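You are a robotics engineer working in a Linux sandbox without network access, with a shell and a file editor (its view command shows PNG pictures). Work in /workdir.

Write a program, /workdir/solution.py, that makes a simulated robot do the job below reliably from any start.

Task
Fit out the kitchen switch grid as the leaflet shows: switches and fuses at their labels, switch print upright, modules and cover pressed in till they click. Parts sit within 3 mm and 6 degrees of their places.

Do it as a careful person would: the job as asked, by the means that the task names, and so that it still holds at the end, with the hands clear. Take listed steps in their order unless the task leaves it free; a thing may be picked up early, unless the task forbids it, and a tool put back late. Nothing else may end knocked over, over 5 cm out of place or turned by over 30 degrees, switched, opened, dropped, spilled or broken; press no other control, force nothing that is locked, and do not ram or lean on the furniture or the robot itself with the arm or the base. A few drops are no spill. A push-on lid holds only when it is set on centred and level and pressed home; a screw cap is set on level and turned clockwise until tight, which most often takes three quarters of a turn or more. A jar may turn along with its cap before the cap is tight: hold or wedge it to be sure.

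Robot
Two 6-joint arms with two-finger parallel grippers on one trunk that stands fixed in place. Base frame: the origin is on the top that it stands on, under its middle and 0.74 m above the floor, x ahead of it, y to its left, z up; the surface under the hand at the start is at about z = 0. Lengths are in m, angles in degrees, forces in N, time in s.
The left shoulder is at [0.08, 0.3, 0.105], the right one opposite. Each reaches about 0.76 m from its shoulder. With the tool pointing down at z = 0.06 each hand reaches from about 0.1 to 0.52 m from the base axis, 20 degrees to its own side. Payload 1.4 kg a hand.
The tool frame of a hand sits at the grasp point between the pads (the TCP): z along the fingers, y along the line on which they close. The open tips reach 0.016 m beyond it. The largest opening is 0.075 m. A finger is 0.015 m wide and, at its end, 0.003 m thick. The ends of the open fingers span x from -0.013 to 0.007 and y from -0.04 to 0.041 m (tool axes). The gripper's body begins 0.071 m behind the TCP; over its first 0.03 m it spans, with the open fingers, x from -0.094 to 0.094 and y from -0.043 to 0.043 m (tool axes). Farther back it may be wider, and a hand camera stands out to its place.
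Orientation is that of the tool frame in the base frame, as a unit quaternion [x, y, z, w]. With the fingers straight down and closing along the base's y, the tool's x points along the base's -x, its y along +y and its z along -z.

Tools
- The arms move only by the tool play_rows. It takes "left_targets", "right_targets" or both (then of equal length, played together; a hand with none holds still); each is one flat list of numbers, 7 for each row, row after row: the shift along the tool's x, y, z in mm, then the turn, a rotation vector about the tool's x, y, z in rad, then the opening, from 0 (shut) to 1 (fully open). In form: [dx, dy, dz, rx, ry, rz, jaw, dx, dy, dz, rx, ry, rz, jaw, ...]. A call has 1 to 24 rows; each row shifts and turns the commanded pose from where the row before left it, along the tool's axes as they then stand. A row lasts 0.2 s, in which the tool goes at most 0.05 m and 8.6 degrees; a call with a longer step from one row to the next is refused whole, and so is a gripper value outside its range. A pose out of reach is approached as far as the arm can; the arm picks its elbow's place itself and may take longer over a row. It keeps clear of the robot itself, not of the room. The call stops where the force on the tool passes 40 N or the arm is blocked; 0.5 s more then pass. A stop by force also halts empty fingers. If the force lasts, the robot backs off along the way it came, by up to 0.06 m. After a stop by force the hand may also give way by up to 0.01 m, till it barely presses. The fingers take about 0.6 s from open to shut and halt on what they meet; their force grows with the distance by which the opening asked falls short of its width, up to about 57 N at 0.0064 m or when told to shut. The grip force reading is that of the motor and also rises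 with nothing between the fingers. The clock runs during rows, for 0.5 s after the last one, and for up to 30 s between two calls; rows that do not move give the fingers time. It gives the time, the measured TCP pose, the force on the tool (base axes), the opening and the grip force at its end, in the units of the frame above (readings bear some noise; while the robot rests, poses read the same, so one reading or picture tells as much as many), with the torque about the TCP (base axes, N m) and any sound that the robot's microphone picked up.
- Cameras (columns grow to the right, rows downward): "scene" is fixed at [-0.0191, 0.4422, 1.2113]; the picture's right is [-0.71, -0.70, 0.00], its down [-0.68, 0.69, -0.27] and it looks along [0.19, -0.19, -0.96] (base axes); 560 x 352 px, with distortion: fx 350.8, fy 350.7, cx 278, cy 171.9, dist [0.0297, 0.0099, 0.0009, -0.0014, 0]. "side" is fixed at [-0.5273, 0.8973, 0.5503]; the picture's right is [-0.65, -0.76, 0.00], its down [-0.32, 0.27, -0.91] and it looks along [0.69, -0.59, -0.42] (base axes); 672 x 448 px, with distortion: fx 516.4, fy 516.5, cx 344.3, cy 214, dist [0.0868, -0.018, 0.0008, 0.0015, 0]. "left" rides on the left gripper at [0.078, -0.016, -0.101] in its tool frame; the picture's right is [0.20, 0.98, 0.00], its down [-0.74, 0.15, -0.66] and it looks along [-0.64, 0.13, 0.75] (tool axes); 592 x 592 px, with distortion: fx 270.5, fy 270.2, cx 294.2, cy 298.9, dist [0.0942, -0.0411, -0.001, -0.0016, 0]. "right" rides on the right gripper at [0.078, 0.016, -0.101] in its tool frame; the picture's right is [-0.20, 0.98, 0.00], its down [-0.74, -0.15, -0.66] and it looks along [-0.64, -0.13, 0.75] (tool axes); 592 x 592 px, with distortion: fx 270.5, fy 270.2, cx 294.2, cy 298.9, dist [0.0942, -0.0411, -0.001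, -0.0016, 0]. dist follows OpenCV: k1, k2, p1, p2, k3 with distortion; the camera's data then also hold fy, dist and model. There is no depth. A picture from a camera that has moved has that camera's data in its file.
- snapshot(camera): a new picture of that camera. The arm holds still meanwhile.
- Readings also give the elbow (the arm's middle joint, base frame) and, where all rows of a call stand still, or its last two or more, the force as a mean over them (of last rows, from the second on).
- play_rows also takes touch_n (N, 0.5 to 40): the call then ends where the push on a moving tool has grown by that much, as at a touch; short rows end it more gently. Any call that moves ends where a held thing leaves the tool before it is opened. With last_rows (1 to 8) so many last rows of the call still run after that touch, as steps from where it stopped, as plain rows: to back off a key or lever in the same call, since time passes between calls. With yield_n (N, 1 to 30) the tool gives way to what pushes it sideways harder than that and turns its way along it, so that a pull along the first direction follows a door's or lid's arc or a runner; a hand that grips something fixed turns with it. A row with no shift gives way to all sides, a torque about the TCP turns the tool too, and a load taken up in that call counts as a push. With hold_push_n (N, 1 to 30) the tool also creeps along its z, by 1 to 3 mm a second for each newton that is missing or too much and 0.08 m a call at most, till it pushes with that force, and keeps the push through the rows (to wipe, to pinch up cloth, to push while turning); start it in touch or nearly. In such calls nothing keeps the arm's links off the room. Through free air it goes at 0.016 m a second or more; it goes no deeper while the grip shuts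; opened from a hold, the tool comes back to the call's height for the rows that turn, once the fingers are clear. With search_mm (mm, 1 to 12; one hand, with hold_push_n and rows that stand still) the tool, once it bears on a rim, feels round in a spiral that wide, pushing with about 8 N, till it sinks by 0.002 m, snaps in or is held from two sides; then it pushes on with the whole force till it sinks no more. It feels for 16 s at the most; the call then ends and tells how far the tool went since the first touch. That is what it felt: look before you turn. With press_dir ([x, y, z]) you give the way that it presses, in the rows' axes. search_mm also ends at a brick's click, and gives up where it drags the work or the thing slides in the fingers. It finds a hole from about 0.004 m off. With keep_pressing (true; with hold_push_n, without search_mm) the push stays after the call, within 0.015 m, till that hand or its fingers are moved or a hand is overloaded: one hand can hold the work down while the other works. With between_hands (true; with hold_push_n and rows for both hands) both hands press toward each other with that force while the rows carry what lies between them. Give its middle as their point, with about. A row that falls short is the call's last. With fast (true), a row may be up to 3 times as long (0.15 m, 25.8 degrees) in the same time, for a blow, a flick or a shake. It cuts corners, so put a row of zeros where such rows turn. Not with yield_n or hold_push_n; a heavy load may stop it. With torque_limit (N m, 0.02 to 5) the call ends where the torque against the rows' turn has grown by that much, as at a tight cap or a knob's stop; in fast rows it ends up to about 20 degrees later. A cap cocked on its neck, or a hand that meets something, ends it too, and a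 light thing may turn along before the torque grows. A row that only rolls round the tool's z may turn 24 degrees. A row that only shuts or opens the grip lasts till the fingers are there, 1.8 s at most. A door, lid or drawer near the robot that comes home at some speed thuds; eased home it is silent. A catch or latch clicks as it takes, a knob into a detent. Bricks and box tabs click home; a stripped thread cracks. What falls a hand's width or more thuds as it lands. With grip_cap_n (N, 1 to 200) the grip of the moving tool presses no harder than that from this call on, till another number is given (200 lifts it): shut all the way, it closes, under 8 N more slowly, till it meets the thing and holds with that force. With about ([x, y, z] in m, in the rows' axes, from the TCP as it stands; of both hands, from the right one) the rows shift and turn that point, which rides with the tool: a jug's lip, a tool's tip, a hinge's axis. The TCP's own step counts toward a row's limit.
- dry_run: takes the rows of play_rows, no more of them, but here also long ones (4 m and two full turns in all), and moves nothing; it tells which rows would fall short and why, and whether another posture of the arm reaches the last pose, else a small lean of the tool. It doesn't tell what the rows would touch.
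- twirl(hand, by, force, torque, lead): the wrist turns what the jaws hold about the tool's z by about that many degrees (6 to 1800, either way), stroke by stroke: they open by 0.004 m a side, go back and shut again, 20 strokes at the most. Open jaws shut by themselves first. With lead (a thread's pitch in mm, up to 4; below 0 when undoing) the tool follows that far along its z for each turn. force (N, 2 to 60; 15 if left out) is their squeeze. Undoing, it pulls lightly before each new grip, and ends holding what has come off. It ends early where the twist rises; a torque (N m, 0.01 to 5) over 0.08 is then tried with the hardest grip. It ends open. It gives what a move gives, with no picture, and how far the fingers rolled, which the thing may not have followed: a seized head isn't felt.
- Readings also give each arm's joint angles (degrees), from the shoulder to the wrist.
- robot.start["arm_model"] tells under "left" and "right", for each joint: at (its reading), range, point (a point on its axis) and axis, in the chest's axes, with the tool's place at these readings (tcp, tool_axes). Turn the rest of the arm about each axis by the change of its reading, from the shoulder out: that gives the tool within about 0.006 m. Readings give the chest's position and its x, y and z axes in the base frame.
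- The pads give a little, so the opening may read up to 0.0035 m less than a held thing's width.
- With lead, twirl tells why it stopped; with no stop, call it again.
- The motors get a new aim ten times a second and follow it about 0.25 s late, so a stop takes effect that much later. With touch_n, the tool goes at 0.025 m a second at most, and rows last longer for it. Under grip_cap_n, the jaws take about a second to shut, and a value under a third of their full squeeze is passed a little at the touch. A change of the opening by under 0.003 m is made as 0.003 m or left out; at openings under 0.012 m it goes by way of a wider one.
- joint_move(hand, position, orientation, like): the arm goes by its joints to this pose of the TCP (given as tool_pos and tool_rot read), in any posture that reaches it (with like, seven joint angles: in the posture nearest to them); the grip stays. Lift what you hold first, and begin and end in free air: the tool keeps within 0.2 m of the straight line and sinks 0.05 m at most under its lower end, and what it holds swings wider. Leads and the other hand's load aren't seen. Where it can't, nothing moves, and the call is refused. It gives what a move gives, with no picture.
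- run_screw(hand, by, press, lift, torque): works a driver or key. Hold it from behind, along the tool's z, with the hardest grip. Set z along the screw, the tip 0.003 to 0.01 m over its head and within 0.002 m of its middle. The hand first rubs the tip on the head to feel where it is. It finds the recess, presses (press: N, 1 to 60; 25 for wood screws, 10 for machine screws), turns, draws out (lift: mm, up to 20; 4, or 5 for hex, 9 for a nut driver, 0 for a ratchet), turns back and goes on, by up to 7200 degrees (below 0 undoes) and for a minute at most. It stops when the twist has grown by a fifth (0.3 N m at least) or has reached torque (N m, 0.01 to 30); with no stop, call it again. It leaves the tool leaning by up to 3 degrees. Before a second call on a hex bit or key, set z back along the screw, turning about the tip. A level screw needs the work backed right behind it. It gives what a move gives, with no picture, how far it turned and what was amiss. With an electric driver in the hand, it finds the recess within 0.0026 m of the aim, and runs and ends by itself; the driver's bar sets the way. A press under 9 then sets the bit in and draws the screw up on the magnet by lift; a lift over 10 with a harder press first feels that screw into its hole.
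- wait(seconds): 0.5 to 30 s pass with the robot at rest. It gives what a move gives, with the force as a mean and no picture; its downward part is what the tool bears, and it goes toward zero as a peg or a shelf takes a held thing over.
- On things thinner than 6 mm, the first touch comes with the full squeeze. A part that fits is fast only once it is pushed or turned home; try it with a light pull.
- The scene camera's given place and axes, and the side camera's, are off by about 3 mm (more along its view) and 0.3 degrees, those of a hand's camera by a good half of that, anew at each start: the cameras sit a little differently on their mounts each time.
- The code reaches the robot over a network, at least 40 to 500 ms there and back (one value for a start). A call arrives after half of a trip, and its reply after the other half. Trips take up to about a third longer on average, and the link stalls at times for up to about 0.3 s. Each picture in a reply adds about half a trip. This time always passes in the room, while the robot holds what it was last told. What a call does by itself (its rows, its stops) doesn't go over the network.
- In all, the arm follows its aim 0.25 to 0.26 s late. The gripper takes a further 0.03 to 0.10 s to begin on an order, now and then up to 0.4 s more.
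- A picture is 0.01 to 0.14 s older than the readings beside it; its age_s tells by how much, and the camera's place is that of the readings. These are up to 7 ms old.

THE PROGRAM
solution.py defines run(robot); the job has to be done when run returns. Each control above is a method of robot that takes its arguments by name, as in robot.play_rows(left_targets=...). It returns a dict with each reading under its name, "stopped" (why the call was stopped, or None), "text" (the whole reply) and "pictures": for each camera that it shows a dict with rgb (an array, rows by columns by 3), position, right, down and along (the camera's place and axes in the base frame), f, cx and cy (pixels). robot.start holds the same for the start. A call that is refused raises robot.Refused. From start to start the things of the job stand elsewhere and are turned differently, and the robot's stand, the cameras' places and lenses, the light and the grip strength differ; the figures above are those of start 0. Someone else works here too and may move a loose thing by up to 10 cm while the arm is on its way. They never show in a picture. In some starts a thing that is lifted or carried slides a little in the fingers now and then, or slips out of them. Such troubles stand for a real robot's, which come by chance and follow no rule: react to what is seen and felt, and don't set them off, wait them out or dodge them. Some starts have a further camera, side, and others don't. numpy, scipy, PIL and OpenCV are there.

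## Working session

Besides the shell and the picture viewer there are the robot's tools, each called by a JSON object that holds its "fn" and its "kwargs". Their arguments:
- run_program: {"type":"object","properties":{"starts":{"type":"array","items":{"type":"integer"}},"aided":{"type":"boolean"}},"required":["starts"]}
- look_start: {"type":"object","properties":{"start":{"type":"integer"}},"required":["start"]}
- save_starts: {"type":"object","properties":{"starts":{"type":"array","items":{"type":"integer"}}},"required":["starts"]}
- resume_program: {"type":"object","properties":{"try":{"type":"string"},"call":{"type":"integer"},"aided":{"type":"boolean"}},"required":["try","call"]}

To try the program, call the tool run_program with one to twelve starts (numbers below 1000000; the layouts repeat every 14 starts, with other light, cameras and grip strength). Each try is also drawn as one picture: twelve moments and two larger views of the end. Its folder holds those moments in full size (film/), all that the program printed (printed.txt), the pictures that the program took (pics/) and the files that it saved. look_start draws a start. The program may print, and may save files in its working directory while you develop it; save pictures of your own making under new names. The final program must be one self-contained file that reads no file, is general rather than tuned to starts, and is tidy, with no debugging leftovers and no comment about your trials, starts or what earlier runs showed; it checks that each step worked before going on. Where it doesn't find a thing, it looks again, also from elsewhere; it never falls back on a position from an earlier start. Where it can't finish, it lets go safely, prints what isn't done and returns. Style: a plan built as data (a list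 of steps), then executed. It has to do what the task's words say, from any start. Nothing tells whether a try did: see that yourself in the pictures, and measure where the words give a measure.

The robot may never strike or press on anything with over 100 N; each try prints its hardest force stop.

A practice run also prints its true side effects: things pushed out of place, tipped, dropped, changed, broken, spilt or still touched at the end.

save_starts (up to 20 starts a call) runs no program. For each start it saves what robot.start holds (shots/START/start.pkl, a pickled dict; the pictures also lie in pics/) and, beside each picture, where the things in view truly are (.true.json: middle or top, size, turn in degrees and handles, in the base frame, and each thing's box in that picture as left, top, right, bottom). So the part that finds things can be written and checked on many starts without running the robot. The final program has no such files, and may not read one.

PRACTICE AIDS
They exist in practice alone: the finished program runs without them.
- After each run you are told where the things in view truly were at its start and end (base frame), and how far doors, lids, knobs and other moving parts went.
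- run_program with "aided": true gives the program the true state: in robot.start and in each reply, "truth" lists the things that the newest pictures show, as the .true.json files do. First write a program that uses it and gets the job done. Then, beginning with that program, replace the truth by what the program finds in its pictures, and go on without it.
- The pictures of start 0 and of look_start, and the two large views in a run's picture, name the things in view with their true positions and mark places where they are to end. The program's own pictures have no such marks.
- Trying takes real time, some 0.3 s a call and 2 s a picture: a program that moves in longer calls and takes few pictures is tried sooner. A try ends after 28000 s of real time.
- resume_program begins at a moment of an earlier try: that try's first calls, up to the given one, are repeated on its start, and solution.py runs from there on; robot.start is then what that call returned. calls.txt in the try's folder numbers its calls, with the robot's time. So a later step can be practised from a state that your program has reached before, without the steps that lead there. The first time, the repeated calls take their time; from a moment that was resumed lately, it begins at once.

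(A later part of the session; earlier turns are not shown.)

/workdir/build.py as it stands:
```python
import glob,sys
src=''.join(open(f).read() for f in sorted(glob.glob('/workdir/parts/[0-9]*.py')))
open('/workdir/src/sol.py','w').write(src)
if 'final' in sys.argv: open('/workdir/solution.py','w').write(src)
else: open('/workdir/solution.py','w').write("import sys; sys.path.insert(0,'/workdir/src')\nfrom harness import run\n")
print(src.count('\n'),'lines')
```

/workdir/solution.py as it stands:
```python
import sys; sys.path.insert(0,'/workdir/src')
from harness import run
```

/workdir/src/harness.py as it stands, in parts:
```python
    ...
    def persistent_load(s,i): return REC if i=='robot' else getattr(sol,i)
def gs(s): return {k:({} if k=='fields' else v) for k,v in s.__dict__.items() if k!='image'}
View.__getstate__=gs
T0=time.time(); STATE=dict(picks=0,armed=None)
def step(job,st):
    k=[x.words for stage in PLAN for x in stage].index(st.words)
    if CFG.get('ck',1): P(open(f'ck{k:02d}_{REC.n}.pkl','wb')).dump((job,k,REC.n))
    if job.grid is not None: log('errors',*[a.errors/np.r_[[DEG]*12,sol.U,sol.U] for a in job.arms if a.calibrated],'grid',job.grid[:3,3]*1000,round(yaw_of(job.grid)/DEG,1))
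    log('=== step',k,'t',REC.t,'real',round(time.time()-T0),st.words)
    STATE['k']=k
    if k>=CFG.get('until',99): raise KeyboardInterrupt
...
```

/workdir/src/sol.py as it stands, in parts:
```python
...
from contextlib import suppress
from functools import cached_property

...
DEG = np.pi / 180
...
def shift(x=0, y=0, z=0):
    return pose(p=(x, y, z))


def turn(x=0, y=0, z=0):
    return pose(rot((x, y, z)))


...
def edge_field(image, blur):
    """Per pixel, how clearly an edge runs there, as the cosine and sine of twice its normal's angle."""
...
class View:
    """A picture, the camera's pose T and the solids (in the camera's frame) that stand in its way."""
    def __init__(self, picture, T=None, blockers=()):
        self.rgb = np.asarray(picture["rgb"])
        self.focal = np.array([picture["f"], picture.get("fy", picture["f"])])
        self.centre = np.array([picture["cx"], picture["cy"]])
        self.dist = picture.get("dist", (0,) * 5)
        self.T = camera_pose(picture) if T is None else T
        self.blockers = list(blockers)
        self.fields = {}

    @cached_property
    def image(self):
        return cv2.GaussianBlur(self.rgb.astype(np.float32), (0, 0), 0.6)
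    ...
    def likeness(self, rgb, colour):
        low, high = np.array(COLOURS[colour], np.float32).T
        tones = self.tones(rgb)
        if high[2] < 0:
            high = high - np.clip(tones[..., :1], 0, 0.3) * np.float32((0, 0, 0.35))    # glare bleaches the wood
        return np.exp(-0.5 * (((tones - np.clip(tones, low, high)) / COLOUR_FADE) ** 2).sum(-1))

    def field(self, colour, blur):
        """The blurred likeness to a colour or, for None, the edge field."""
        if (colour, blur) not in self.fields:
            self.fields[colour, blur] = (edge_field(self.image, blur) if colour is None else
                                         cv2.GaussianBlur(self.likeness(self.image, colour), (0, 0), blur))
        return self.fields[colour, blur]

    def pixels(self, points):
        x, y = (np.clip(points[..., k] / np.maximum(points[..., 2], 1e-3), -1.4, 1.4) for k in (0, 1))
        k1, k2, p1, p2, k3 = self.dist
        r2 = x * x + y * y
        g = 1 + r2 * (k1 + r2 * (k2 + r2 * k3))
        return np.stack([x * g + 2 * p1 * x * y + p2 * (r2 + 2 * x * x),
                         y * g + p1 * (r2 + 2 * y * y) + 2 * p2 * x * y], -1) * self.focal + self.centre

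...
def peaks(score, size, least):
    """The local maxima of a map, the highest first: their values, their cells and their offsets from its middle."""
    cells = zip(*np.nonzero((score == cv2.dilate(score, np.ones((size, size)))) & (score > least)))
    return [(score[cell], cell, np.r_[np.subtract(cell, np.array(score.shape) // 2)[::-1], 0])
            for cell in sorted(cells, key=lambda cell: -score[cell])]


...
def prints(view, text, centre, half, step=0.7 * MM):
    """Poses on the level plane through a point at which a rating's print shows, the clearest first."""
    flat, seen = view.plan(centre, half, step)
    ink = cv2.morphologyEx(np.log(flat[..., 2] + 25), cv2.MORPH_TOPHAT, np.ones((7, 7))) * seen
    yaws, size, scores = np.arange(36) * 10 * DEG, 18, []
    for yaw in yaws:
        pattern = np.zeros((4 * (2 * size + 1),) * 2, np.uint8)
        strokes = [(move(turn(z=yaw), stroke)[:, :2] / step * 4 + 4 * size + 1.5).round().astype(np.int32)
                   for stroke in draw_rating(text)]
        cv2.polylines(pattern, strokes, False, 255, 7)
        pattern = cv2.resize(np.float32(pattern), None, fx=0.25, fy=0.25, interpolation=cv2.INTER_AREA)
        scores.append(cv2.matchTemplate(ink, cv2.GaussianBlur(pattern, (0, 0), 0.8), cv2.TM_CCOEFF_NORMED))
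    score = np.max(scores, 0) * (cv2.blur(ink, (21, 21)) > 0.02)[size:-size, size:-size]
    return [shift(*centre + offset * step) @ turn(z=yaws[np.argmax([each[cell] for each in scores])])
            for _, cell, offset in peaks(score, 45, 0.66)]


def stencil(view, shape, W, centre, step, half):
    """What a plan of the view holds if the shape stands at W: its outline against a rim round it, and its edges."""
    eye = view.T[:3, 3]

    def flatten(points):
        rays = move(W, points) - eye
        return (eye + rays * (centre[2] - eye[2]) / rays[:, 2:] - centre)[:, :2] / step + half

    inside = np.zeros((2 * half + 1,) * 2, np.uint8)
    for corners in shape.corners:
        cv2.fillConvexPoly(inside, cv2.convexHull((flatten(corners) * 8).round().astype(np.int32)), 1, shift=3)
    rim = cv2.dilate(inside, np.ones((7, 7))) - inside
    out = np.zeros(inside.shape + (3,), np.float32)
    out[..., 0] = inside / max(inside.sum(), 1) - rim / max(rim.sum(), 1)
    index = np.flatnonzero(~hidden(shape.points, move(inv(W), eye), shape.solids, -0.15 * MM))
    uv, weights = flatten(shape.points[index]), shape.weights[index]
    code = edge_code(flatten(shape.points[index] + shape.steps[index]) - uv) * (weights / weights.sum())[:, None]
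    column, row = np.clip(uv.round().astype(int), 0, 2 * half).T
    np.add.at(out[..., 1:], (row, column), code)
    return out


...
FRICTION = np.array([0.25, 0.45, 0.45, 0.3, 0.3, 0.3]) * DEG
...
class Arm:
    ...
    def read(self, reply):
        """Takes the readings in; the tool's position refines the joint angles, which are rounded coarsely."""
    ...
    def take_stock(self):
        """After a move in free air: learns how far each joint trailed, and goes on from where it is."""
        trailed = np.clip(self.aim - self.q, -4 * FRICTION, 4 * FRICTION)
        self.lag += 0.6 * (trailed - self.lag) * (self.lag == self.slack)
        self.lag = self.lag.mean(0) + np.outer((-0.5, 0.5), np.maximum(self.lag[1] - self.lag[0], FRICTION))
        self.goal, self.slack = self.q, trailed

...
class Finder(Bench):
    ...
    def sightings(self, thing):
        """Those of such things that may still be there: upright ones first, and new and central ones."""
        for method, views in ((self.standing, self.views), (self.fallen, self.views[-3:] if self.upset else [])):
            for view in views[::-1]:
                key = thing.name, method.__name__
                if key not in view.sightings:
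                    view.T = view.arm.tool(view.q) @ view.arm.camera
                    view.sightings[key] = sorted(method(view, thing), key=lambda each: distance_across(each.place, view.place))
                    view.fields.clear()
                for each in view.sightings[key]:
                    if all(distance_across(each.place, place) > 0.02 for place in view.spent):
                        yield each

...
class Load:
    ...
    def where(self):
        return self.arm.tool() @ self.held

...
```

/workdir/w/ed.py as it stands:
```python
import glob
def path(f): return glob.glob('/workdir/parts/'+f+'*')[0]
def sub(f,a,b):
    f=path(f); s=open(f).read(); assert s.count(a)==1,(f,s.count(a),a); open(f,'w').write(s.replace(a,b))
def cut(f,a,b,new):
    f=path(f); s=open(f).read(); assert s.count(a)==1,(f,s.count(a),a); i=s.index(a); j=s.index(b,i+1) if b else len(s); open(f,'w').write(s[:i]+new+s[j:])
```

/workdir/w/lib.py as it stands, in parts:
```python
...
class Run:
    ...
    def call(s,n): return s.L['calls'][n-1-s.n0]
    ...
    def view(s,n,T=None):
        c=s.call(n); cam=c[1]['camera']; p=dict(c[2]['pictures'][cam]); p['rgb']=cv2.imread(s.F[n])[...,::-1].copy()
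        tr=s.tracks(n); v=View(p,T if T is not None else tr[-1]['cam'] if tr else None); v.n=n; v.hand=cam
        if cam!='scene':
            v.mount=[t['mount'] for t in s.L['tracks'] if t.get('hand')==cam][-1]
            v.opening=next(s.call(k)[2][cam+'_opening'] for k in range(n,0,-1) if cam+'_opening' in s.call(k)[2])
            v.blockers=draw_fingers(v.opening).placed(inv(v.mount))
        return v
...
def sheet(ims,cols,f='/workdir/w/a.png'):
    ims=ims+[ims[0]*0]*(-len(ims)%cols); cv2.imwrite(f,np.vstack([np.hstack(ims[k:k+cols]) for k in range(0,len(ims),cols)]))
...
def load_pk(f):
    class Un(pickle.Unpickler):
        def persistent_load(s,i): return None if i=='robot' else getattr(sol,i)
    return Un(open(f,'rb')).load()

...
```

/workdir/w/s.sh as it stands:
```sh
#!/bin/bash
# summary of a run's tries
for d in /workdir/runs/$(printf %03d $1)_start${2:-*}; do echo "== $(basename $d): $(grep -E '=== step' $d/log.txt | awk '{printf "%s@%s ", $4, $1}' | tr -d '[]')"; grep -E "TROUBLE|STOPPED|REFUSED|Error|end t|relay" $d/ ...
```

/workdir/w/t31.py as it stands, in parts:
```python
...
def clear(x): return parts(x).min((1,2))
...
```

```bash
cd /workdir && cat parts/80_plan.py
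```

```text
# ---------------------------------------------------------------- the job

HOVER = 0.026                                   # of a plate over the grid, with the fingers just clear of the carriers
HOPS = [(0, 0), (1.1, 0), (-1.1, 0), (0, 0.9), (0, -0.9)]   # mm off a slot, try after try
FIRM, LIGHT = 55, 12                            # the most force, in N, for what clicks home and for what does not
TRIES = 8

Step = namedtuple("Step", "words action arguments", defaults=((),))
Laid = namedtuple("Laid", "arm q clicks")       # the hand that let go of a thing, its readings then, and the clicks before


class Job(Handler):
    def __init__(self, robot):
        super().__init__(robot)
        self.laid, self.done = None, []

    def press(self, arm, most):
        """Presses harder and harder until something clicks, and eases off."""
        force, clicks = 0, arm.clicks
        with suppress(Trouble):
            while arm.clicks == clicks and force < most:
                step = 10 if not force else 5 if arm.force[2] < 30 else 2.5
                self.push(arm, force, force + step)
                force += step
                log('    press', force, arm.tool()[:3, 3] / MM, arm.force, arm.clicks - clicks)
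            self.push(arm, force, 0)

    def align(self, seat, height, within):
        """Brings the load so high over its seat, by sight. Gives the seat's pose as the arm sees it."""
        load, arm = self.load, self.load.arm
        for _ in range(6):
            grid = self.measure(arm, load.check(), self.assembly)
            if grid is None:
                raise Trouble("the grid does not show clearly")
            miss = untwist(inv(shift(z=height) @ grid @ seat) @ load.where())
            log('miss', miss / U)
            if np.abs(miss[:2]).max() < within and abs(miss[2]) < 3 * MM and np.abs(miss[3:]).max() < DEG:
                break
            goal = shift(z=height) @ grid @ seat @ inv(load.held)
            if miss[2] > 0.008:
                arm.glide(shift(z=0.003) @ goal)
            arm.settle(goal, load.held[:3, 3], 0.7 * within)
        return grid @ seat

    def lower(self, W, height):
        """Lowers the load to so high over its seat at W. Gives the height that it has got to."""
        load, arm = self.load, self.load.arm
        arm.follow(arm.line(shift(z=height) @ W @ inv(load.held), 0.0025))
        log('   ', untwist(inv(W) @ load.where()) / U, arm.force, arm.clicks)
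        return (inv(W) @ load.where())[2, 3]

    def insert(self, seat):
        """Pushes the load into its slot: a module till it clicks, a carrier till it is down."""
        load, arm, depth = self.load, self.load.arm, BODY * MM
        snaps = load.thing.form is not CARRIER
        self.travel(arm, arm.solve(shift(z=depth + 0.02) @ self.grid @ seat @ inv(load.held)))
        for x, y in HOPS:
            W, clicks = self.align(seat @ shift(x * MM, y * MM), depth + 0.003, 0.6 * MM), arm.clicks
            with suppress(Trouble):
                if self.lower(W, 0.009) < 0.014:
                    self.lower(W, 0)
                    if arm.clicks == clicks:
                        self.press(arm, FIRM if snaps else 10)
            log('   ', untwist(inv(W) @ load.where()) / U, arm.force, arm.clicks - clicks)
            if load.lost() or (arm.clicks > clicks if snaps else (inv(W) @ load.where())[2, 3] < 0.004):
                return self.release(GAPE, clicks)
            arm.glide(shift(z=depth + 0.005) @ W @ inv(load.held))
        raise Trouble(f"the {load.thing.name} does not go in")

    def release(self, wider, clicks):
        arm = self.load.arm
        self.laid = Laid(arm, arm.q, clicks)
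        self.let_go(arm, wider)

    def seat_offset(self, thing, seat, doubt):
        """Looks at what was laid in the grid. Gives its seat's pose as the arm sees it, and how far off that it lies."""
        arm, shape = self.laid.arm, thing.form.shape
        for spin in (None, 0, 45, -45):
            view = arm.snap() if spin is None else self.look(arm, (self.grid @ seat)[:3, 3], spin)
            if view is None:
                continue
            fingers = view.blockers
            view.blockers = fingers + shape.placed(inv(view.T) @ self.grid @ seat)
            grid = self.measure(arm, view, self.assembly, good=0.25)
            if grid is not None:
                view.blockers = fingers + self.assembly.placed(inv(view.T) @ grid @ shift(z=-MM))
                T = inv(view.T) @ grid @ seat
                fit = view.track(shape, T @ shift(z=0.002), doubt)
                log('lies', round(fit.score, 2), untwist(inv(T) @ fit.T) / U)
                if fit.score > GOOD_FIT and (inv(T) @ fit.T)[2, 3] > -0.005:
                    return grid @ seat, inv(T) @ fit.T
        self.laid = None
        raise Trouble(f"the {thing.name} does not show in its place")

    def press_on(self, point, most, drag=None):
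        """Presses on a point of what was laid in the grid with the shut fingers, after dragging it along."""
        arm = self.laid.arm
        home = pose(arm.tool(self.laid.q)[:3, :3], point) @ inv(AT_TIPS)
        arm.set_jaws(0)
        self.travel(arm, arm.solve(shift(z=0.025) @ home))
        arm.settle(shift(z=0.02) @ home, (0, 0, TIP), 1.5 * MM)
        arm.follow(arm.line(home, 0.004))
        log('touch', untwist(inv(home) @ arm.tool()) / U, arm.force, drag)
        for reach in () if drag is None else (1.5, 3):
            arm.follow(arm.line(shift(*drag[:2] * reach, -0.004) @ home, 0.001))
        self.press(arm, most)
        arm.glide(shift(z=0.045) @ home)

    def clicked(self):
        return self.laid.arm.clicks > self.laid.clicks

    def fitted(self, thing, seat, weight=1.0):
        self.laid, self.assembly = None, self.assembly.plus(thing.form.shape, seat, weight)

    def fit_part(self, thing, seats):
        """A module is home when it has clicked, a carrier when it is seen to be down."""
        form = thing.form
        if not self.laid:
            self.insert(self.fetch(thing, seats))
        for slack in (0.003, 0.006, 0.006):
            if self.clicked():
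                return self.fitted(thing, seats[0])
            W, off = self.seat_offset(thing, seats[0], spread(0.4, 0.4, 4, 1, 1, 0.7))
            if form is CARRIER and off[2, 3] < slack:
                return self.fitted(thing, seats[0])
            self.press_on(move(W, (0, 0, form.shape.top + off[2, 3])), LIGHT if form is CARRIER else FIRM)
        raise Trouble(f"the {thing.name} does not go home")

    def fit_plate(self, thing, seat):
        """Lets a plate sink over the modules from as low as the fingers can hold it, nudges it on if it hangs, and
        presses it: the frame till it lies flat, the cover till it clicks."""
        form, pressed = thing.form, False
        if not self.laid:
            hover = self.fetch(thing, either_way(shift(z=HOVER)))
            arm = self.load.arm
            self.travel(arm, arm.solve(shift(z=0.015) @ self.grid @ hover @ inv(self.load.held)))
            self.align(hover, 0, 0.5 * MM)
            self.release(0.006, arm.clicks)
        for x in (0, 0, 0.04, -0.04, 0, 0.07, -0.07, 0):
            W, off = self.seat_offset(thing, seat, spread(2, 2, 5, 4, 3, 1))
            point = (x, 0, form.shape.top)
            hangs = move(off, form.face)[:, 2].max() > point[2] + 0.005
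            if self.clicked() if form is COVER else pressed and not hangs:
                return self.fitted(thing, seat, 0.3)
            if hangs:
                self.press_on(move(W @ off, point), LIGHT, move(W, point) - move(W @ off, point))
            else:
                self.press_on(move(W @ off, point), FIRM if form is COVER else LIGHT)
            pressed = not hangs
        raise Trouble(f"the {thing.name} does not go home")

    def work_off(self, stage):
        """Does the steps of one stage, and tells whether all are done. A step that runs into trouble is taken up
        again: at once while its part is in a hand or in the grid, else after the others."""
        queue, tries = [step for step in stage if step.words not in self.done], Counter()
        while queue and tries[queue[0].words] < TRIES:
            step = queue[0]
            tries[step.words] += 1
            log.step(self, step)
            try:
                step.action(self, *step.arguments)
                self.done.append(queue.pop(0).words)
            except (Trouble, self.robot.Refused) as trouble:
                log('TROUBLE', trouble)
                print(f"Could not yet {step.words}: {trouble}")
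                self.recover()
                if not (self.load or self.laid):
                    queue.append(queue.pop(0))
        return not queue

    def finish(self):
        """Puts back what is still held, and parks the arms."""
        if self.load:
            with suppress(Trouble):
                self.set_down(self.load.origin)
        if self.load:
            self.let_go(self.load.arm)
        for arm in self.arms:
            if arm.busy and self.main:
                with suppress(Trouble):
                    self.park(arm)


# ---------------------------------------------------------------- the plan, stage by stage as in the leaflet

SWITCHES = [("oven", "red"), ("hob", "black"), ("hood", "grey"),
            ("microwave", "yellow"), ("fridge", "green"), ("washer", "blue")]
FUSES = [("13 A", "brown"), ("3 A", "red"), ("3 A", "red"), ("13 A", "brown"), ("5 A", "black"), ("13 A", "brown")]


def slot(column, row, height):
    return shift((column - 2.5) * PITCH * MM, row * ROW * MM, height * MM)


def either_way(seat):
    return [seat, seat @ FLIP]


def switch_step(column):
    name, colour = SWITCHES[column]
    thing = Thing(f"{name} switch", SWITCH, colour)
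    return Step(f"fit the {thing.name}", Job.fit_part, (thing, [slot(column, 1, -BODY)]))


def module_step(column):
    thing = Thing("fuse module", HOLDER, "white")
    return Step(f"fit the {SWITCHES[column][0]}'s {thing.name}", Job.fit_part, (thing, either_way(slot(column, -1, -BODY))))


def fuse_step(column):
    rating, colour = FUSES[column]
    thing = Thing(f"{rating} fuse carrier", CARRIER, colour, rating)
    return Step(f"fit the {SWITCHES[column][0]}'s {thing.name}", Job.fit_part,
                (thing, either_way(slot(column, -1, HEAD - BODY - STEM))))


PLAN = [
    [Step("find the grid", Job.find_grid)],
    [switch_step(column) for column in (0, 1, 2)],
    [switch_step(column) for column in (3, 4, 5)],
    [module_step(column) for column in range(6)],
    [fuse_step(column) for column in (0, 1, 2)],
    [fuse_step(column) for column in (3, 4, 5)],
    [Step("lay the locking frame on", Job.fit_plate, (Thing("locking frame", FRAME, "black"), shift(z=3 * MM)))],
    [Step("press the cover on", Job.fit_plate, (Thing("cover", COVER, "white"), shift(z=7 * MM)))],
]


def run(robot):
    job = Job(robot)
    try:
        for stage in PLAN:
            if not job.work_off(stage):
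                break
    finally:
        job.finish()
    left = [step.words for stage in PLAN for step in stage if step.words not in job.done]
    print("Not done: " + "; ".join(left) if left else "The grid is fitted out.")


def log(*a):
    pass


log.step = log
```

```bash
cd /workdir && find runs -maxdepth 2 -name 'ck*.pkl' -path 'runs/0[01]*' -delete; find runs -maxdepth 2 -name 'ck*.pkl' -path 'runs/02[0-4]*' -delete; du -sh runs; w/s.sh 28 52; w/s.sh 28 53; grep -n -B12 -A25 "jaws did not close" runs/028_start52/log.txt | cut -c1-170
```

```text
15G	runs
== 028_start52: 0@0 1@16 2@42 3@70 4@93 5@142 6@168 7@203 8@235 9@266 10@294 11@325 12@357 12@373 13@409 14@483 15@544 16@576 17@607 18@642 19@672 19@691 20@734 
[366] relay 4.873 ('left', -40, 0.0234, array([0.26, 0.1 , 0.  ]), array([0., 0., 1.]))
[371] TROUBLE the fuse module is no longer where it was
[689] TROUBLE the jaws did not close on the locking frame
[789] end t 1461.2 real 3190 cpu 232
== 028_start53: 0@0 1@16 2@43 3@68 4@94 5@122 6@155 7@180 8@216 9@239 10@268 11@290 12@320 10@385 
[278] relay 5.1919 ('left', -30, np.float64(0.026430265995365205), array([0.26, 0.1 , 0.  ]), array([0., 0., 1.]))
[288] STOPPED stopped in row 6 (left hand): the held thing left the tool; the commanded pose is now the measured one
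[288] TROUBLE stopped in row 6 (left hand): the held thing left the tool; the commanded pose is now the measured one
[337] relay 0.0 ('left', 0, 0.0234, array([0.26, 0.1 , 0.  ]), array([0., 0., 1.]))
473-[672]   measure grid 672 0.44 [-0.43 -0.51  0.31 -0.14  0.26 -0.02] 
474-[672] lies 0.64 [ 0.05 -0.22 -0.16  0.44  0.02  0.09]
475-[672] errors [-0.26 -0.56 -0.36  0.22  1.92 -4.46  0.    0.11  0.06 -0.    0.64  0.   -1.42  1.42 -2.42  0.03 -0.73  0.   -0.14  0.01 -1.17 -0.08  0.14  0.08] grid [2
476-[672] === step 19 t 1240.2 real 2862 lay the locking frame on
477-[672]   sighted 170 locking frame [421.66 628.56  18.3 ] 0 0.5643 True
478-[675]   sighted 675 locking frame [422.96 629.1   17.53] 0 0.5985 True
479-[675]   sighted 675 locking frame [422.97 629.1   17.52] 0 0.5991 True
480-[677]   second 677 0.6266 15.329 [ 0.14  0.06 -0.2   0.   -0.    0.02] [0. 0. 1.]
481-[677] locking frame [0.42 0.63 0.02] -85.7302 ('left', np.float64(4.803002953551347), 20) [0. 0. 1.]
482-[679]   measure part 679 0.54 [-0.07 -0.61 -0.01 -0.12  0.01  0.03] ('at', array([422.57, 629.  ,  16.1 ]), np.float64(-85.7))
483-[679] pick 0.0055 0.6952
484-[689] opening 0.0 [1.5 1.3 0.6] [ 0.18  0.    4.83 -0.   -0.05 -0.  ]
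485:[689] TROUBLE the jaws did not close on the locking frame
486-[691] errors [-0.27 -0.55 -0.36  0.22  1.91 -4.45  0.    0.11  0.06 -0.02  0.64  0.   -1.38  1.45 -2.44  0.03 -0.73  0.   -0.14  0.02 -1.18 -0.08  0.14  0.08] grid [2
487-[691] === step 19 t 1279.4 real 2909 lay the locking frame on
488-[693]   sighted 693 locking frame [422.43 629.2   18.14] 0 0.5891 True
489-[693]   sighted 693 locking frame [422.43 629.2   18.14] 0 0.5894 True
490-[695]   second 695 0.6188 15.7056 [ 0.22 -0.41 -0.43 -0.   -0.    0.06] [-0.  0.  1.]
491-[695] locking frame [0.42 0.63 0.02] -86.129 ('left', np.float64(5.8276490730137755), -10) [-0.  0.  1.]
492-[698]   measure part 698 0.5 [ 0.45  0.12 -0.46  0.2   0.11 -0.12] ('at', array([422.03, 628.47,  15.51]), np.float64(-86.3))
493-[698] pick 0.0042 0.541
494-[708] opening 0.0317 [ 1.2 -0.4  1.4] [ 0.93  0.    0.13 -0.    0.18 -0.  ]
495-[709] gauge 0.53 [ 0.65 -0.04 -0.26 -0.4  -0.17 -0.09] 0.0317
496-[713] drift 0.6325
497-[713]   measure grid 713 0.48 [ 0.62  0.05  0.1  -0.03 -0.12 -0.02] 
498-[713] miss [-1.11  0.59 16.07 -0.57 -0.77 -0.67]
499-[722] drift 0.7211
500-[722]   measure grid 722 0.46 [ 0.13 -0.65  0.37 -0.18 -0.26  0.08] 
501-[722] miss [-0.32 -0.31  0.01 -0.3  -0.37  0.01]
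502-[725]   measure grid 725 0.45 [ 0.1  -0.46  0.35 -0.23 -0.13  0.13] 
503-[725] lies 0.63 [ 0.45  0.11 -0.05  1.    0.12 -0.14]
504-[729] touch [ 1.15  0.56 -1.44 -0.27  0.2   0.09] [ 0.6 -0.4  0.6] None
505-[730]     press 10 [260.84 309.93  68.86] [ 0.4 -0.3  9.9] 0
506-[731]     press 15 [260.68 310.16  68.51] [-1.  -0.9 15.1] 0
507-[734]   measure grid 734 0.47 [-0.54 -0.43  0.26 -0.13  0.05  0.24] 
508-[734] lies 0.64 [ 0.38  0.25 -0.24  0.57 -0.01 -0.14]
509-[734] errors [-0.28 -0.56 -0.38  0.17  1.94 -4.52  0.    0.11  0.06  0.15  0.73  0.   -1.44  1.44 -2.47  0.03 -0.72  0.   -0.02 -0.06 -1.03 -0.05  0.17  0.09] grid [2
510-[734] === step 20 t 1354.3 real 3038 press the cover on
```

```bash
cd /workdir && tail -90 runs/028_start53/log.txt | cut -c1-170
```

```text
[263]     press 20 [224.29 313.43  68.77] [-0.6  0.8 21.3] 0
[264]     press 25 [222.66 312.99  66.94] [-1.6  1.  24.1] 0
[265]     press 30 [222.57 313.08  64.29] [ 0.4  0.2 26.9] 1
[266]     [-0.1   0.61 -0.05 -0.32  0.14 -0.03] [-1.7  0.7  1.9] 1
[268] errors [-0.1  -0.06  0.18  2.77  1.42 -1.75  0.    0.09  0.07  0.04  0.49  0.    9.93 -2.41 -0.95 -0.33 -1.04  0.   -0.53  0.11  0.05 -0.17 -0.06  0.02] grid [260.2
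[268] === step 10 t 433.9 real 499 fit the microwave's fuse module
[271]   sighted 271 fuse module [121.68  41.49  18.26] 0 0.5327 True
[271]   sighted 271 fuse module [168.51 146.73  19.38] 0 0.5438 True
[271]   sighted 271 fuse module [121.7   41.51  18.32] 0 0.5344 True
[271]   measure part 271 0.53 [-0.05 -0.    0.14 -0.04 -0.07 -0.08] ('at', array([121.7 ,  41.6 ,   1.41]), np.float64(-76.2))
[271] fuse module [0.12 0.04 0.  ] -76.1605 None [0. 0. 1.]
[278] relay 5.1919 ('left', -30, np.float64(0.026430265995365205), array([0.26, 0.1 , 0.  ]), array([0., 0., 1.]))
[282]   measure part 282 0.53 [-0.69 -1.67  0.38 -0.02  0.09  0.  ] ('at', array([120.26,  41.75,   1.71]), np.float64(-76.2))
[282] pick 0.0027 0.6333
[285] opening 0.0227 [ 1.8 -0.8  1.6] [-0.85  0.    1.87  0.    0.19  0.  ]
[286] gauge 0.56 [-0.63  0.01 -0.12  0.13  0.44 -0.08] 0.0227
[288] STOPPED stopped in row 6 (left hand): the held thing left the tool; the commanded pose is now the measured one
[288] TROUBLE stopped in row 6 (left hand): the held thing left the tool; the commanded pose is now the measured one
[290] errors [-0.08 -0.04  0.15  2.77  1.42 -1.77  0.    0.09  0.08  0.07  0.52  0.   10.02 -2.46 -1.2  -0.32 -1.05  0.   -0.49  0.09 -0.12 -0.17 -0.05  0.02] grid [260.2
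[290] === step 11 t 467.3 real 535 fit the fridge's fuse module
[290]   sighted 280 fuse module [121.23  40.32  16.43] 0 0.5497 True
[293]   sighted 293 fuse module [168.57 146.67  19.73] 0 0.4777 True
[293]   sighted 293 fuse module [ 85.9  137.43  18.13] 0 0.5394 True
[293]   sighted 293 fuse module [168.58 146.66  19.66] 0 0.4774 True
[296]   second 296 0.4697 2.8462 [-0.03 -0.15  0.12 -0.    0.    0.13] [ 0. -0.  1.]
[296] fuse module [0.17 0.15 0.  ] -97.1215 ('left', np.float64(5.501668321805653e-06), 0) [ 0. -0.  1.]
[299]   measure part 299 0.51 [ 0.95  0.54  1.22  0.04 -0.19 -0.14] ('at', array([168.77, 145.88,   1.02]), np.float64(-97.3))
[299] pick 0.0028 0.9701
[302] opening 0.0331 [ 0.5 -1.5  3.3] [ 0.14  0.    2.33 -0.   -0.1  -0.  ]
[303] gauge 0.5 [-0.67 -0.04 -0.14 -0.11 -0.27  0.04] 0.0331
[308] drift 0.4472
[308]   measure grid 308 0.49 [-0.17  0.05  0.22 -0.02 -0.02  0.09] 
[308] miss [ 1.84 -0.84 17.18 -0.27 -0.4   0.51]
[313] drift 0.4472
[313]   measure grid 313 0.47 [-0.49 -0.28  0.1   0.09  0.    0.1 ] 
[313] miss [-0.28 -0.37  0.03  0.1  -0.03 -0.26]
[314]     [ 0.55 -0.15 10.72 -0.23 -0.01 -0.13] [ 0.3 -0.5  3.2] 9
[315]     [ 0.49  0.45  4.2  -0.24 -0.01  0.11] [-0.4  0.1  6.5] 9
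[316]     press 10 [225.2  260.96  70.48] [-0.1  0.7 13. ] 0
[317]     press 15 [225.04 261.59  67.47] [ 1.  -1.7 14.2] 1
[318]     [ 0.4   0.13  0.12 -0.29  0.    0.09] [-1.1  1.4  3.6] 1
[320] errors [-0.08  0.03  0.14  2.79  1.41 -1.81  0.    0.08  0.07  0.07  0.53  0.   10.03 -2.46 -1.34 -0.3  -1.07  0.   -0.46  0.08 -0.09 -0.17 -0.05  0.02] grid [260.2
[320] === step 12 t 528.2 real 909 fit the washer's fuse module
[320]   sighted 296 fuse module [168.37 146.87  19.06] 0 0.4641 True
[320]   sighted 296 fuse module [ 85.73 137.94  19.21] 0 0.5735 True
[320]   sighted 296 fuse module [168.33 146.86  19.2 ] 0 0.4633 True
[323]   sighted 323 fuse module [ 85.93 138.39  18.34] 0 0.5306 True
[323]   sighted 323 fuse module [ 85.93 138.38  18.33] 0 0.531 True
[325]   second 325 0.5078 3.3627 [ 0.75 -0.11  2.04  0.    0.    0.65] [-0. -0.  1.]
[328] fuse module [0.09 0.14 0.  ] -113.9112 None [-0. -0.  1.]
[337] relay 0.0 ('left', 0, 0.0234, array([0.26, 0.1 , 0.  ]), array([0., 0., 1.]))
[341]   measure part 341 0.47 [-0.02  0.81  0.98  0.04 -0.   -0.46] ('at', array([ 86.2 , 137.49,   0.85]), np.float64(-114.4))
[341] pick 0.0012 0.745
[345] opening 0.0227 [ 0.3 -0.9  2.2] [-0.19  0.   -0.16  0.   -0.11  0.  ]
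[346] gauge 0.46 [-0.7   0.05 -0.69  0.05  0.33  0.05] 0.0227
[350] drift 0.2
[353] set down [ 0.35  0.14  0.73 -0.01 -0.01  0.22] [-0.1 -0.6  7. ]
[358]   sighted 358 fuse module [259.39 101.97  18.66] 0 0.516 True
[358]   sighted 358 fuse module [259.39 101.97  18.65] 0 0.5158 True
[361]   second 361 0.4825 1.6522 [-0.2   1.34 -0.01 -0.   -0.    0.28] [-0. -0.  1.]
[361] fuse module [0.26 0.1  0.  ] -179.5853 ('left', np.float64(0.2700055016609897), 0) [-0. -0.  1.]
[363]   measure part 363 0.48 [-0.03  0.04  0.79 -0.02  0.29 -0.2 ] ('at', array([259.56, 100.61,   0.65]), np.float64(-179.8))
[363] pick 0.0005 0.4092
[367] opening 0.0331 [-0.1  0.1  1.8] [-0.16  0.   -0.07 -0.    0.14  0.  ]
[368] gauge 0.45 [-0.37  0.02  0.03 -0.14 -0.43  0.1 ] 0.0331
[372] drift 0.2
[372]   measure grid 372 0.49 [-0.09  0.03 -0.13  0.07 -0.03  0.03] 
[372] miss [-1.49  0.73 18.58  0.58  0.33  0.14]
[376] drift 0.4472
[376]   measure grid 376 0.46 [ 0.15 -0.12  0.13 -0.02 -0.11  0.07] 
[376] miss [-0.47  0.27 -0.27  0.14  0.09  0.1 ]
[377]     [-0.42  0.13 10.95  0.25  0.08 -0.16] [0.3 1.5 4.2] 10
[378]     [-0.28 -0.17  5.01  0.4   0.03 -0.19] [0.5 1.5 7.1] 10
[379]     press 10 [224.97 234.82  68.17] [-0.6  0.9 13.3] 0
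[380]     press 15 [225.05 234.92  66.75] [-0.7  2.6 18.4] 0
[381]     press 20 [224.32 235.02  65.43] [-0.9  0.1 20.6] 0
[382]     press 25 [222.5  235.83  62.09] [ 0.7 -0.5 23.8] 1
[383]     [-0.28 -0.32 -0.54  0.34  0.18 -0.43] [-0.2  1.8  3.4] 1
[385] errors [-0.08  0.02  0.17  2.8   1.39 -1.83  0.    0.08  0.07  0.06  0.55  0.   10.04 -2.45 -1.42 -0.28 -1.05  0.   -0.45  0.08 -0.07 -0.17 -0.04  0.02] grid [260.2
[385] === step 10 t 683.3 real 1273 fit the microwave's fuse module
[385]   sighted 361 fuse module [259.57 100.68  18.51] 0 0.4536 True
[385]   sighted 361 fuse module [259.55 100.67  18.54] 0 0.4543 True
[385]   sighted 325 fuse module [ 85.61 137.95  19.72] 0 0.4902 True
[385]   sighted 325 fuse module [ 85.61 137.95  19.73] 0 0.4903 True
[385]   sighted 14 fuse module [167.65 145.7   16.83] 0 0.5412 True
[385]   sighted 7 fuse module [273.97 133.9   17.09] 0 0.5072 True
[385]   sighted 5 fuse module [273.16 134.14  17.56] 0 0.5359 True
[385]   sighted 361 fuse module [259.26 100.43  19.66] 0 0.4564 True
[385]   sighted 358 fuse module [259.2  102.14  18.94] 0 0.5181 True
[388]   sighted 388 fuse module [111.94  30.08  12.13] 84 0.4261 False
```

```bash
cd /workdir/w && cat > t1.py <<'E'
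from lib import *
r=Run(28,52)
for n in list(range(678,692))+list(range(698,709)):
    name,k,c=r.call(n)
    if name=='play_rows':
        rows=np.array(k['left_targets']).reshape(-1,7)
        print(n,len(rows),rows[:,:3].sum(0),np.array(c['left_tool_pos'])*1000,c['left_contact_force'],c['left_joint angles'],c['left_opening'])
    else: print(n,name)
E
python t1.py
```

```text
678 13 [29.02  7.63 56.34] [436.8 616.6  65.1] [3.1, 2.4, 0.7] [-39.4, 47.5, 0.0, 50.4, 70.4, 104.4, 57.4] 0.041
679 snapshot
680 3 [-3.34  5.01 10.51] [433.  619.1  55.7] [6.5, 4.5, 1.5] [-39.9, 46.9, 0.0, 53.7, 67.7, 104.5, 57.1] 0.041
681 3 [ 4.68  1.08 16.01] [432.  620.6  39.2] [3.6, 2.3, 1.0] [-39.9, 46.5, 0.0, 58.1, 63.4, 105.0, 57.2] 0.041
682 1 [ 2.23 -1.35  0.88] [431.9 620.8  38.6] [2.0, 1.9, 0.9] [-40.0, 46.2, 0.0, 58.8, 62.8, 104.8, 57.2] 0.041
683 1 [-0.12 -0.2  -0.23] [431.8 620.8  38.7] [2.4, 2.1, 0.2] [-40.0, 46.2, 0.0, 58.8, 62.8, 104.8, 57.2] 0.041
684 1 [ 0.06 -0.24 -0.15] [431.8 620.8  38.7] [2.8, 1.6, 0.8] [-40.0, 46.2, 0.0, 58.8, 62.8, 104.8, 57.2] 0.041
685 1 [ 0.1  -0.21 -0.1 ] [431.7 620.9  38.3] [2.4, 1.7, 0.3] [-40.0, 46.2, 0.0, 58.9, 62.7, 104.8, 57.3] 0.041
686 1 [ 0.12  0.07 -0.07] [431.7 620.9  38.3] [2.1, 1.2, 1.2] [-40.0, 46.2, 0.0, 58.9, 62.7, 104.8, 57.3] 0.041
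687 1 [ 0.12  0.08 -0.06] [432.1 620.7  38.4] [2.5, 2.5, 1.6] [-40.0, 46.1, 0.0, 58.9, 62.7, 104.6, 57.3] 0.041
688 1 [-0.87  0.75  0.21] [431.7 620.6  38.3] [2.5, 1.2, -0.1] [-40.0, 45.9, 0.0, 59.4, 62.3, 104.7, 57.2] 0.041
689 1 [0. 0. 0.] [431.5 621.4  41.7] [1.5, 1.3, 0.6] [-40.1, 45.6, 0.0, 59.2, 62.5, 104.8, 57.2] 0.0
690 1 [0. 0. 0.] [431.4 621.4  40. ] [3.3, 1.9, 1.0] [-40.1, 45.5, 0.0, 59.7, 62.0, 104.8, 57.2] 0.0099
691 4 [ -8.96  -2.91 -30.78] [432.  619.7  75. ] [-2.9, -1.5, -1.2] [-39.9, 45.8, 0.0, 51.3, 70.1, 104.8, 57.2] 0.0099
698 snapshot
699 3 [ 3.58 -5.   15.17] [424.6 607.2  53.9] [2.0, 0.8, 0.9] [-32.8, 38.1, 0.0, 72.0, 64.9, 97.3, -115.1] 0.041
700 3 [-3.01 -1.47 18.15] [424.9 608.2  40.5] [0.7, 0.4, -0.3] [-32.9, 38.1, 0.0, 75.1, 60.9, 97.3, -114.7] 0.041
701 1 [-1.07 -0.73  5.47] [423.7 608.1  37.5] [-1.2, -1.0, 0.7] [-32.9, 38.3, 0.0, 75.5, 60.7, 97.3, -114.8] 0.041
702 1 [-0.73 -0.61  3.21] [423.2 607.5  34.1] [0.2, -0.1, 1.9] [-32.9, 38.6, 0.0, 75.6, 60.6, 97.3, -114.7] 0.041
703 1 [-0.37 -0.27  1.64] [422.5 607.6  30.9] [-0.8, -1.1, -0.9] [-32.9, 39.0, 0.0, 75.7, 60.6, 97.3, -114.7] 0.041
704 1 [ 0.11  0.11 -0.39] [422.5 607.6  30.9] [-1.5, -1.1, 0.2] [-32.9, 39.0, 0.0, 75.7, 60.6, 97.3, -114.7] 0.041
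705 1 [ 0.1   0.1  -0.38] [422.4 607.6  30.8] [-2.0, -0.8, 0.2] [-32.9, 39.0, 0.0, 75.7, 60.6, 97.3, -114.7] 0.041
706 1 [ 0.14  0.13 -0.57] [422.3 607.8  30.9] [-1.5, -0.9, 0.4] [-33.0, 39.0, 0.0, 75.6, 60.6, 97.3, -114.7] 0.041
707 1 [ 0.25  0.21 -1.01] [422.3 607.9  31. ] [0.7, 0.0, 1.3] [-33.0, 39.0, 0.0, 75.7, 60.6, 97.3, -114.7] 0.041
708 1 [0. 0. 0.] [422.3 607.9  30.9] [1.2, -0.4, 1.4] [-33.0, 39.0, 0.0, 75.7, 60.5, 97.3, -114.7] 0.0317
```

```bash
cd /workdir/w && cat > t1.py <<'E'
from lib import *
r=Run(28,52)
ims=[cv2.imread(r.F[n]) for n in (679,698)]
sheet(ims,2)
for n in range(680,690):
    c=r.call(n)[2]; print(n,c['left_wrist_torque'],c['left_tool_rot'],c.get('heard'))
job=load_pk(glob.glob('/workdir/runs/028_start52/ck19_691.pkl')[0])[0]
a=job.arms[0]; print(a.lag/DEG, a.low if 0 else '')
E
python t1.py; ls ../runs/028_start52/film | head -20
```

```text
680 [-0.03, -0.01, 0.0] [0.747, -0.645, -0.109, -0.12] None
681 [-0.02, 0.0, -0.01] [0.748, -0.643, -0.113, -0.122] None
682 [-0.02, 0.03, -0.03] [0.749, -0.642, -0.11, -0.123] None
683 [0.0, 0.05, 0.03] [0.748, -0.642, -0.111, -0.124] None
684 [0.01, 0.04, 0.01] [0.749, -0.642, -0.11, -0.124] None
685 [0.01, 0.06, -0.02] [0.749, -0.641, -0.111, -0.123] None
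686 [-0.01, 0.03, -0.02] [0.749, -0.641, -0.111, -0.123] None
687 [0.0, 0.04, 0.04] [0.749, -0.641, -0.109, -0.123] None
688 [-0.07, 0.0, 0.03] [0.749, -0.641, -0.11, -0.125] None
689 [-0.01, 0.03, 0.01] [0.749, -0.641, -0.11, -0.127] None
[[-0.04 -1.69  1.48 -1.29 -0.61 -0.46]
 [ 1.   -0.71  1.93 -0.99  0.26  0.25]] 
00_0s.png
01_58s.png
02_93s.png
03_146s.png
04_205s.png
05_324s.png
06_453s.png
07_690s.png
08_829s.png
09_1028s.png
10_1223s.png
11_1461s.png
```

View /workdir/w/a.png

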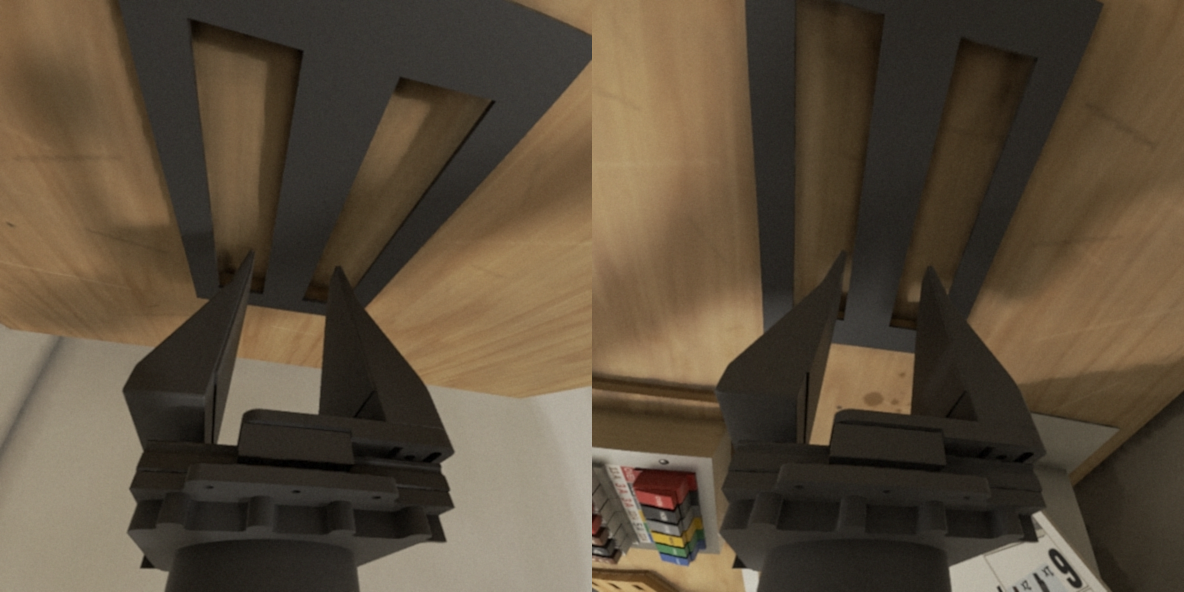

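```bash
cd /workdir/w && cat > t2.py <<'E'
from ed import *
sub('10','from functools import cached_property','from functools import cached_property, lru_cache')
sub('30','''        self.blockers = list(blockers)
        self.fields = {}

    @cached_property
    def image(self):''','''        self.blockers = list(blockers)

    @property
    @lru_cache(3)
    def image(self):''')
cut('30','    def field(self, colour, blur):','    def pixels(','''    @lru_cache(16)
    def field(self, colour, blur):
        """The blurred likeness to a colour or, for None, the edge field."""
        if colour is None:
            return edge_field(self.image, blur)
        return cv2.GaussianBlur(self.likeness(self.image, colour), (0, 0), blur)

''')
sub('65','                    view.fields.clear()\n','')
sub('40','''    yaws, size, scores = np.arange(36) * 10 * DEG, 18, []
    for yaw in yaws:''','''    size, best, best_yaw = 18, 0, 0
    for yaw in np.arange(36) * 10 * DEG:''')
cut('40','        scores.append(cv2.matchTemplate','def stencil','''        score = cv2.matchTemplate(ink, cv2.GaussianBlur(pattern, (0, 0), 0.8), cv2.TM_CCOEFF_NORMED)
        best, best_yaw = np.maximum(best, score), np.where(score > best, yaw, best_yaw)
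    best *= (cv2.blur(ink, (21, 21)) > 0.02)[size:-size, size:-size]
    return [shift(*centre + offset * step) @ turn(z=best_yaw[cell]) for _, cell, offset in peaks(best, 45, 0.66)]


''')
sub('50','np.clip(self.aim - self.q, -4 * FRICTION, 4 * FRICTION)','np.clip(self.aim - self.q, -6 * FRICTION, 6 * FRICTION)')
E
python t2.py && cd .. && python - <<'E'
s=open('src/harness.py').read()
s=s.replace("""def gs(s): return {k:({} if k=='fields' else v) for k,v in s.__dict__.items() if k!='image'}
View.__getstate__=gs
""","import resource\n")
s=s.replace("'real',round(time.time()-T0),st.words)","'real',round(time.time()-T0),'MB',resource.getrusage(0).ru_maxrss//1024,st.words)")
open('src/harness.py','w').write(s)
E
python build.py && grep -n "fields" src/sol.py w/lib.py; ls runs/028_start53/*.pkl; tail -3 runs/028_start53/calls.txt
```

```text
2057 lines
runs/028_start53/ck00_0.pkl
runs/028_start53/ck01_16.pkl
runs/028_start53/ck02_43.pkl
runs/028_start53/ck03_68.pkl
runs/028_start53/ck04_94.pkl
runs/028_start53/ck05_122.pkl
runs/028_start53/ck06_155.pkl
runs/028_start53/ck07_180.pkl
runs/028_start53/ck08_216.pkl
runs/028_start53/ck09_239.pkl
runs/028_start53/ck10_268.pkl
runs/028_start53/ck10_385.pkl
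runs/028_start53/ck11_290.pkl
runs/028_start53/ck12_320.pkltail: cannot open 'runs/028_start53/calls.txt' for reading: No such file or directory
```

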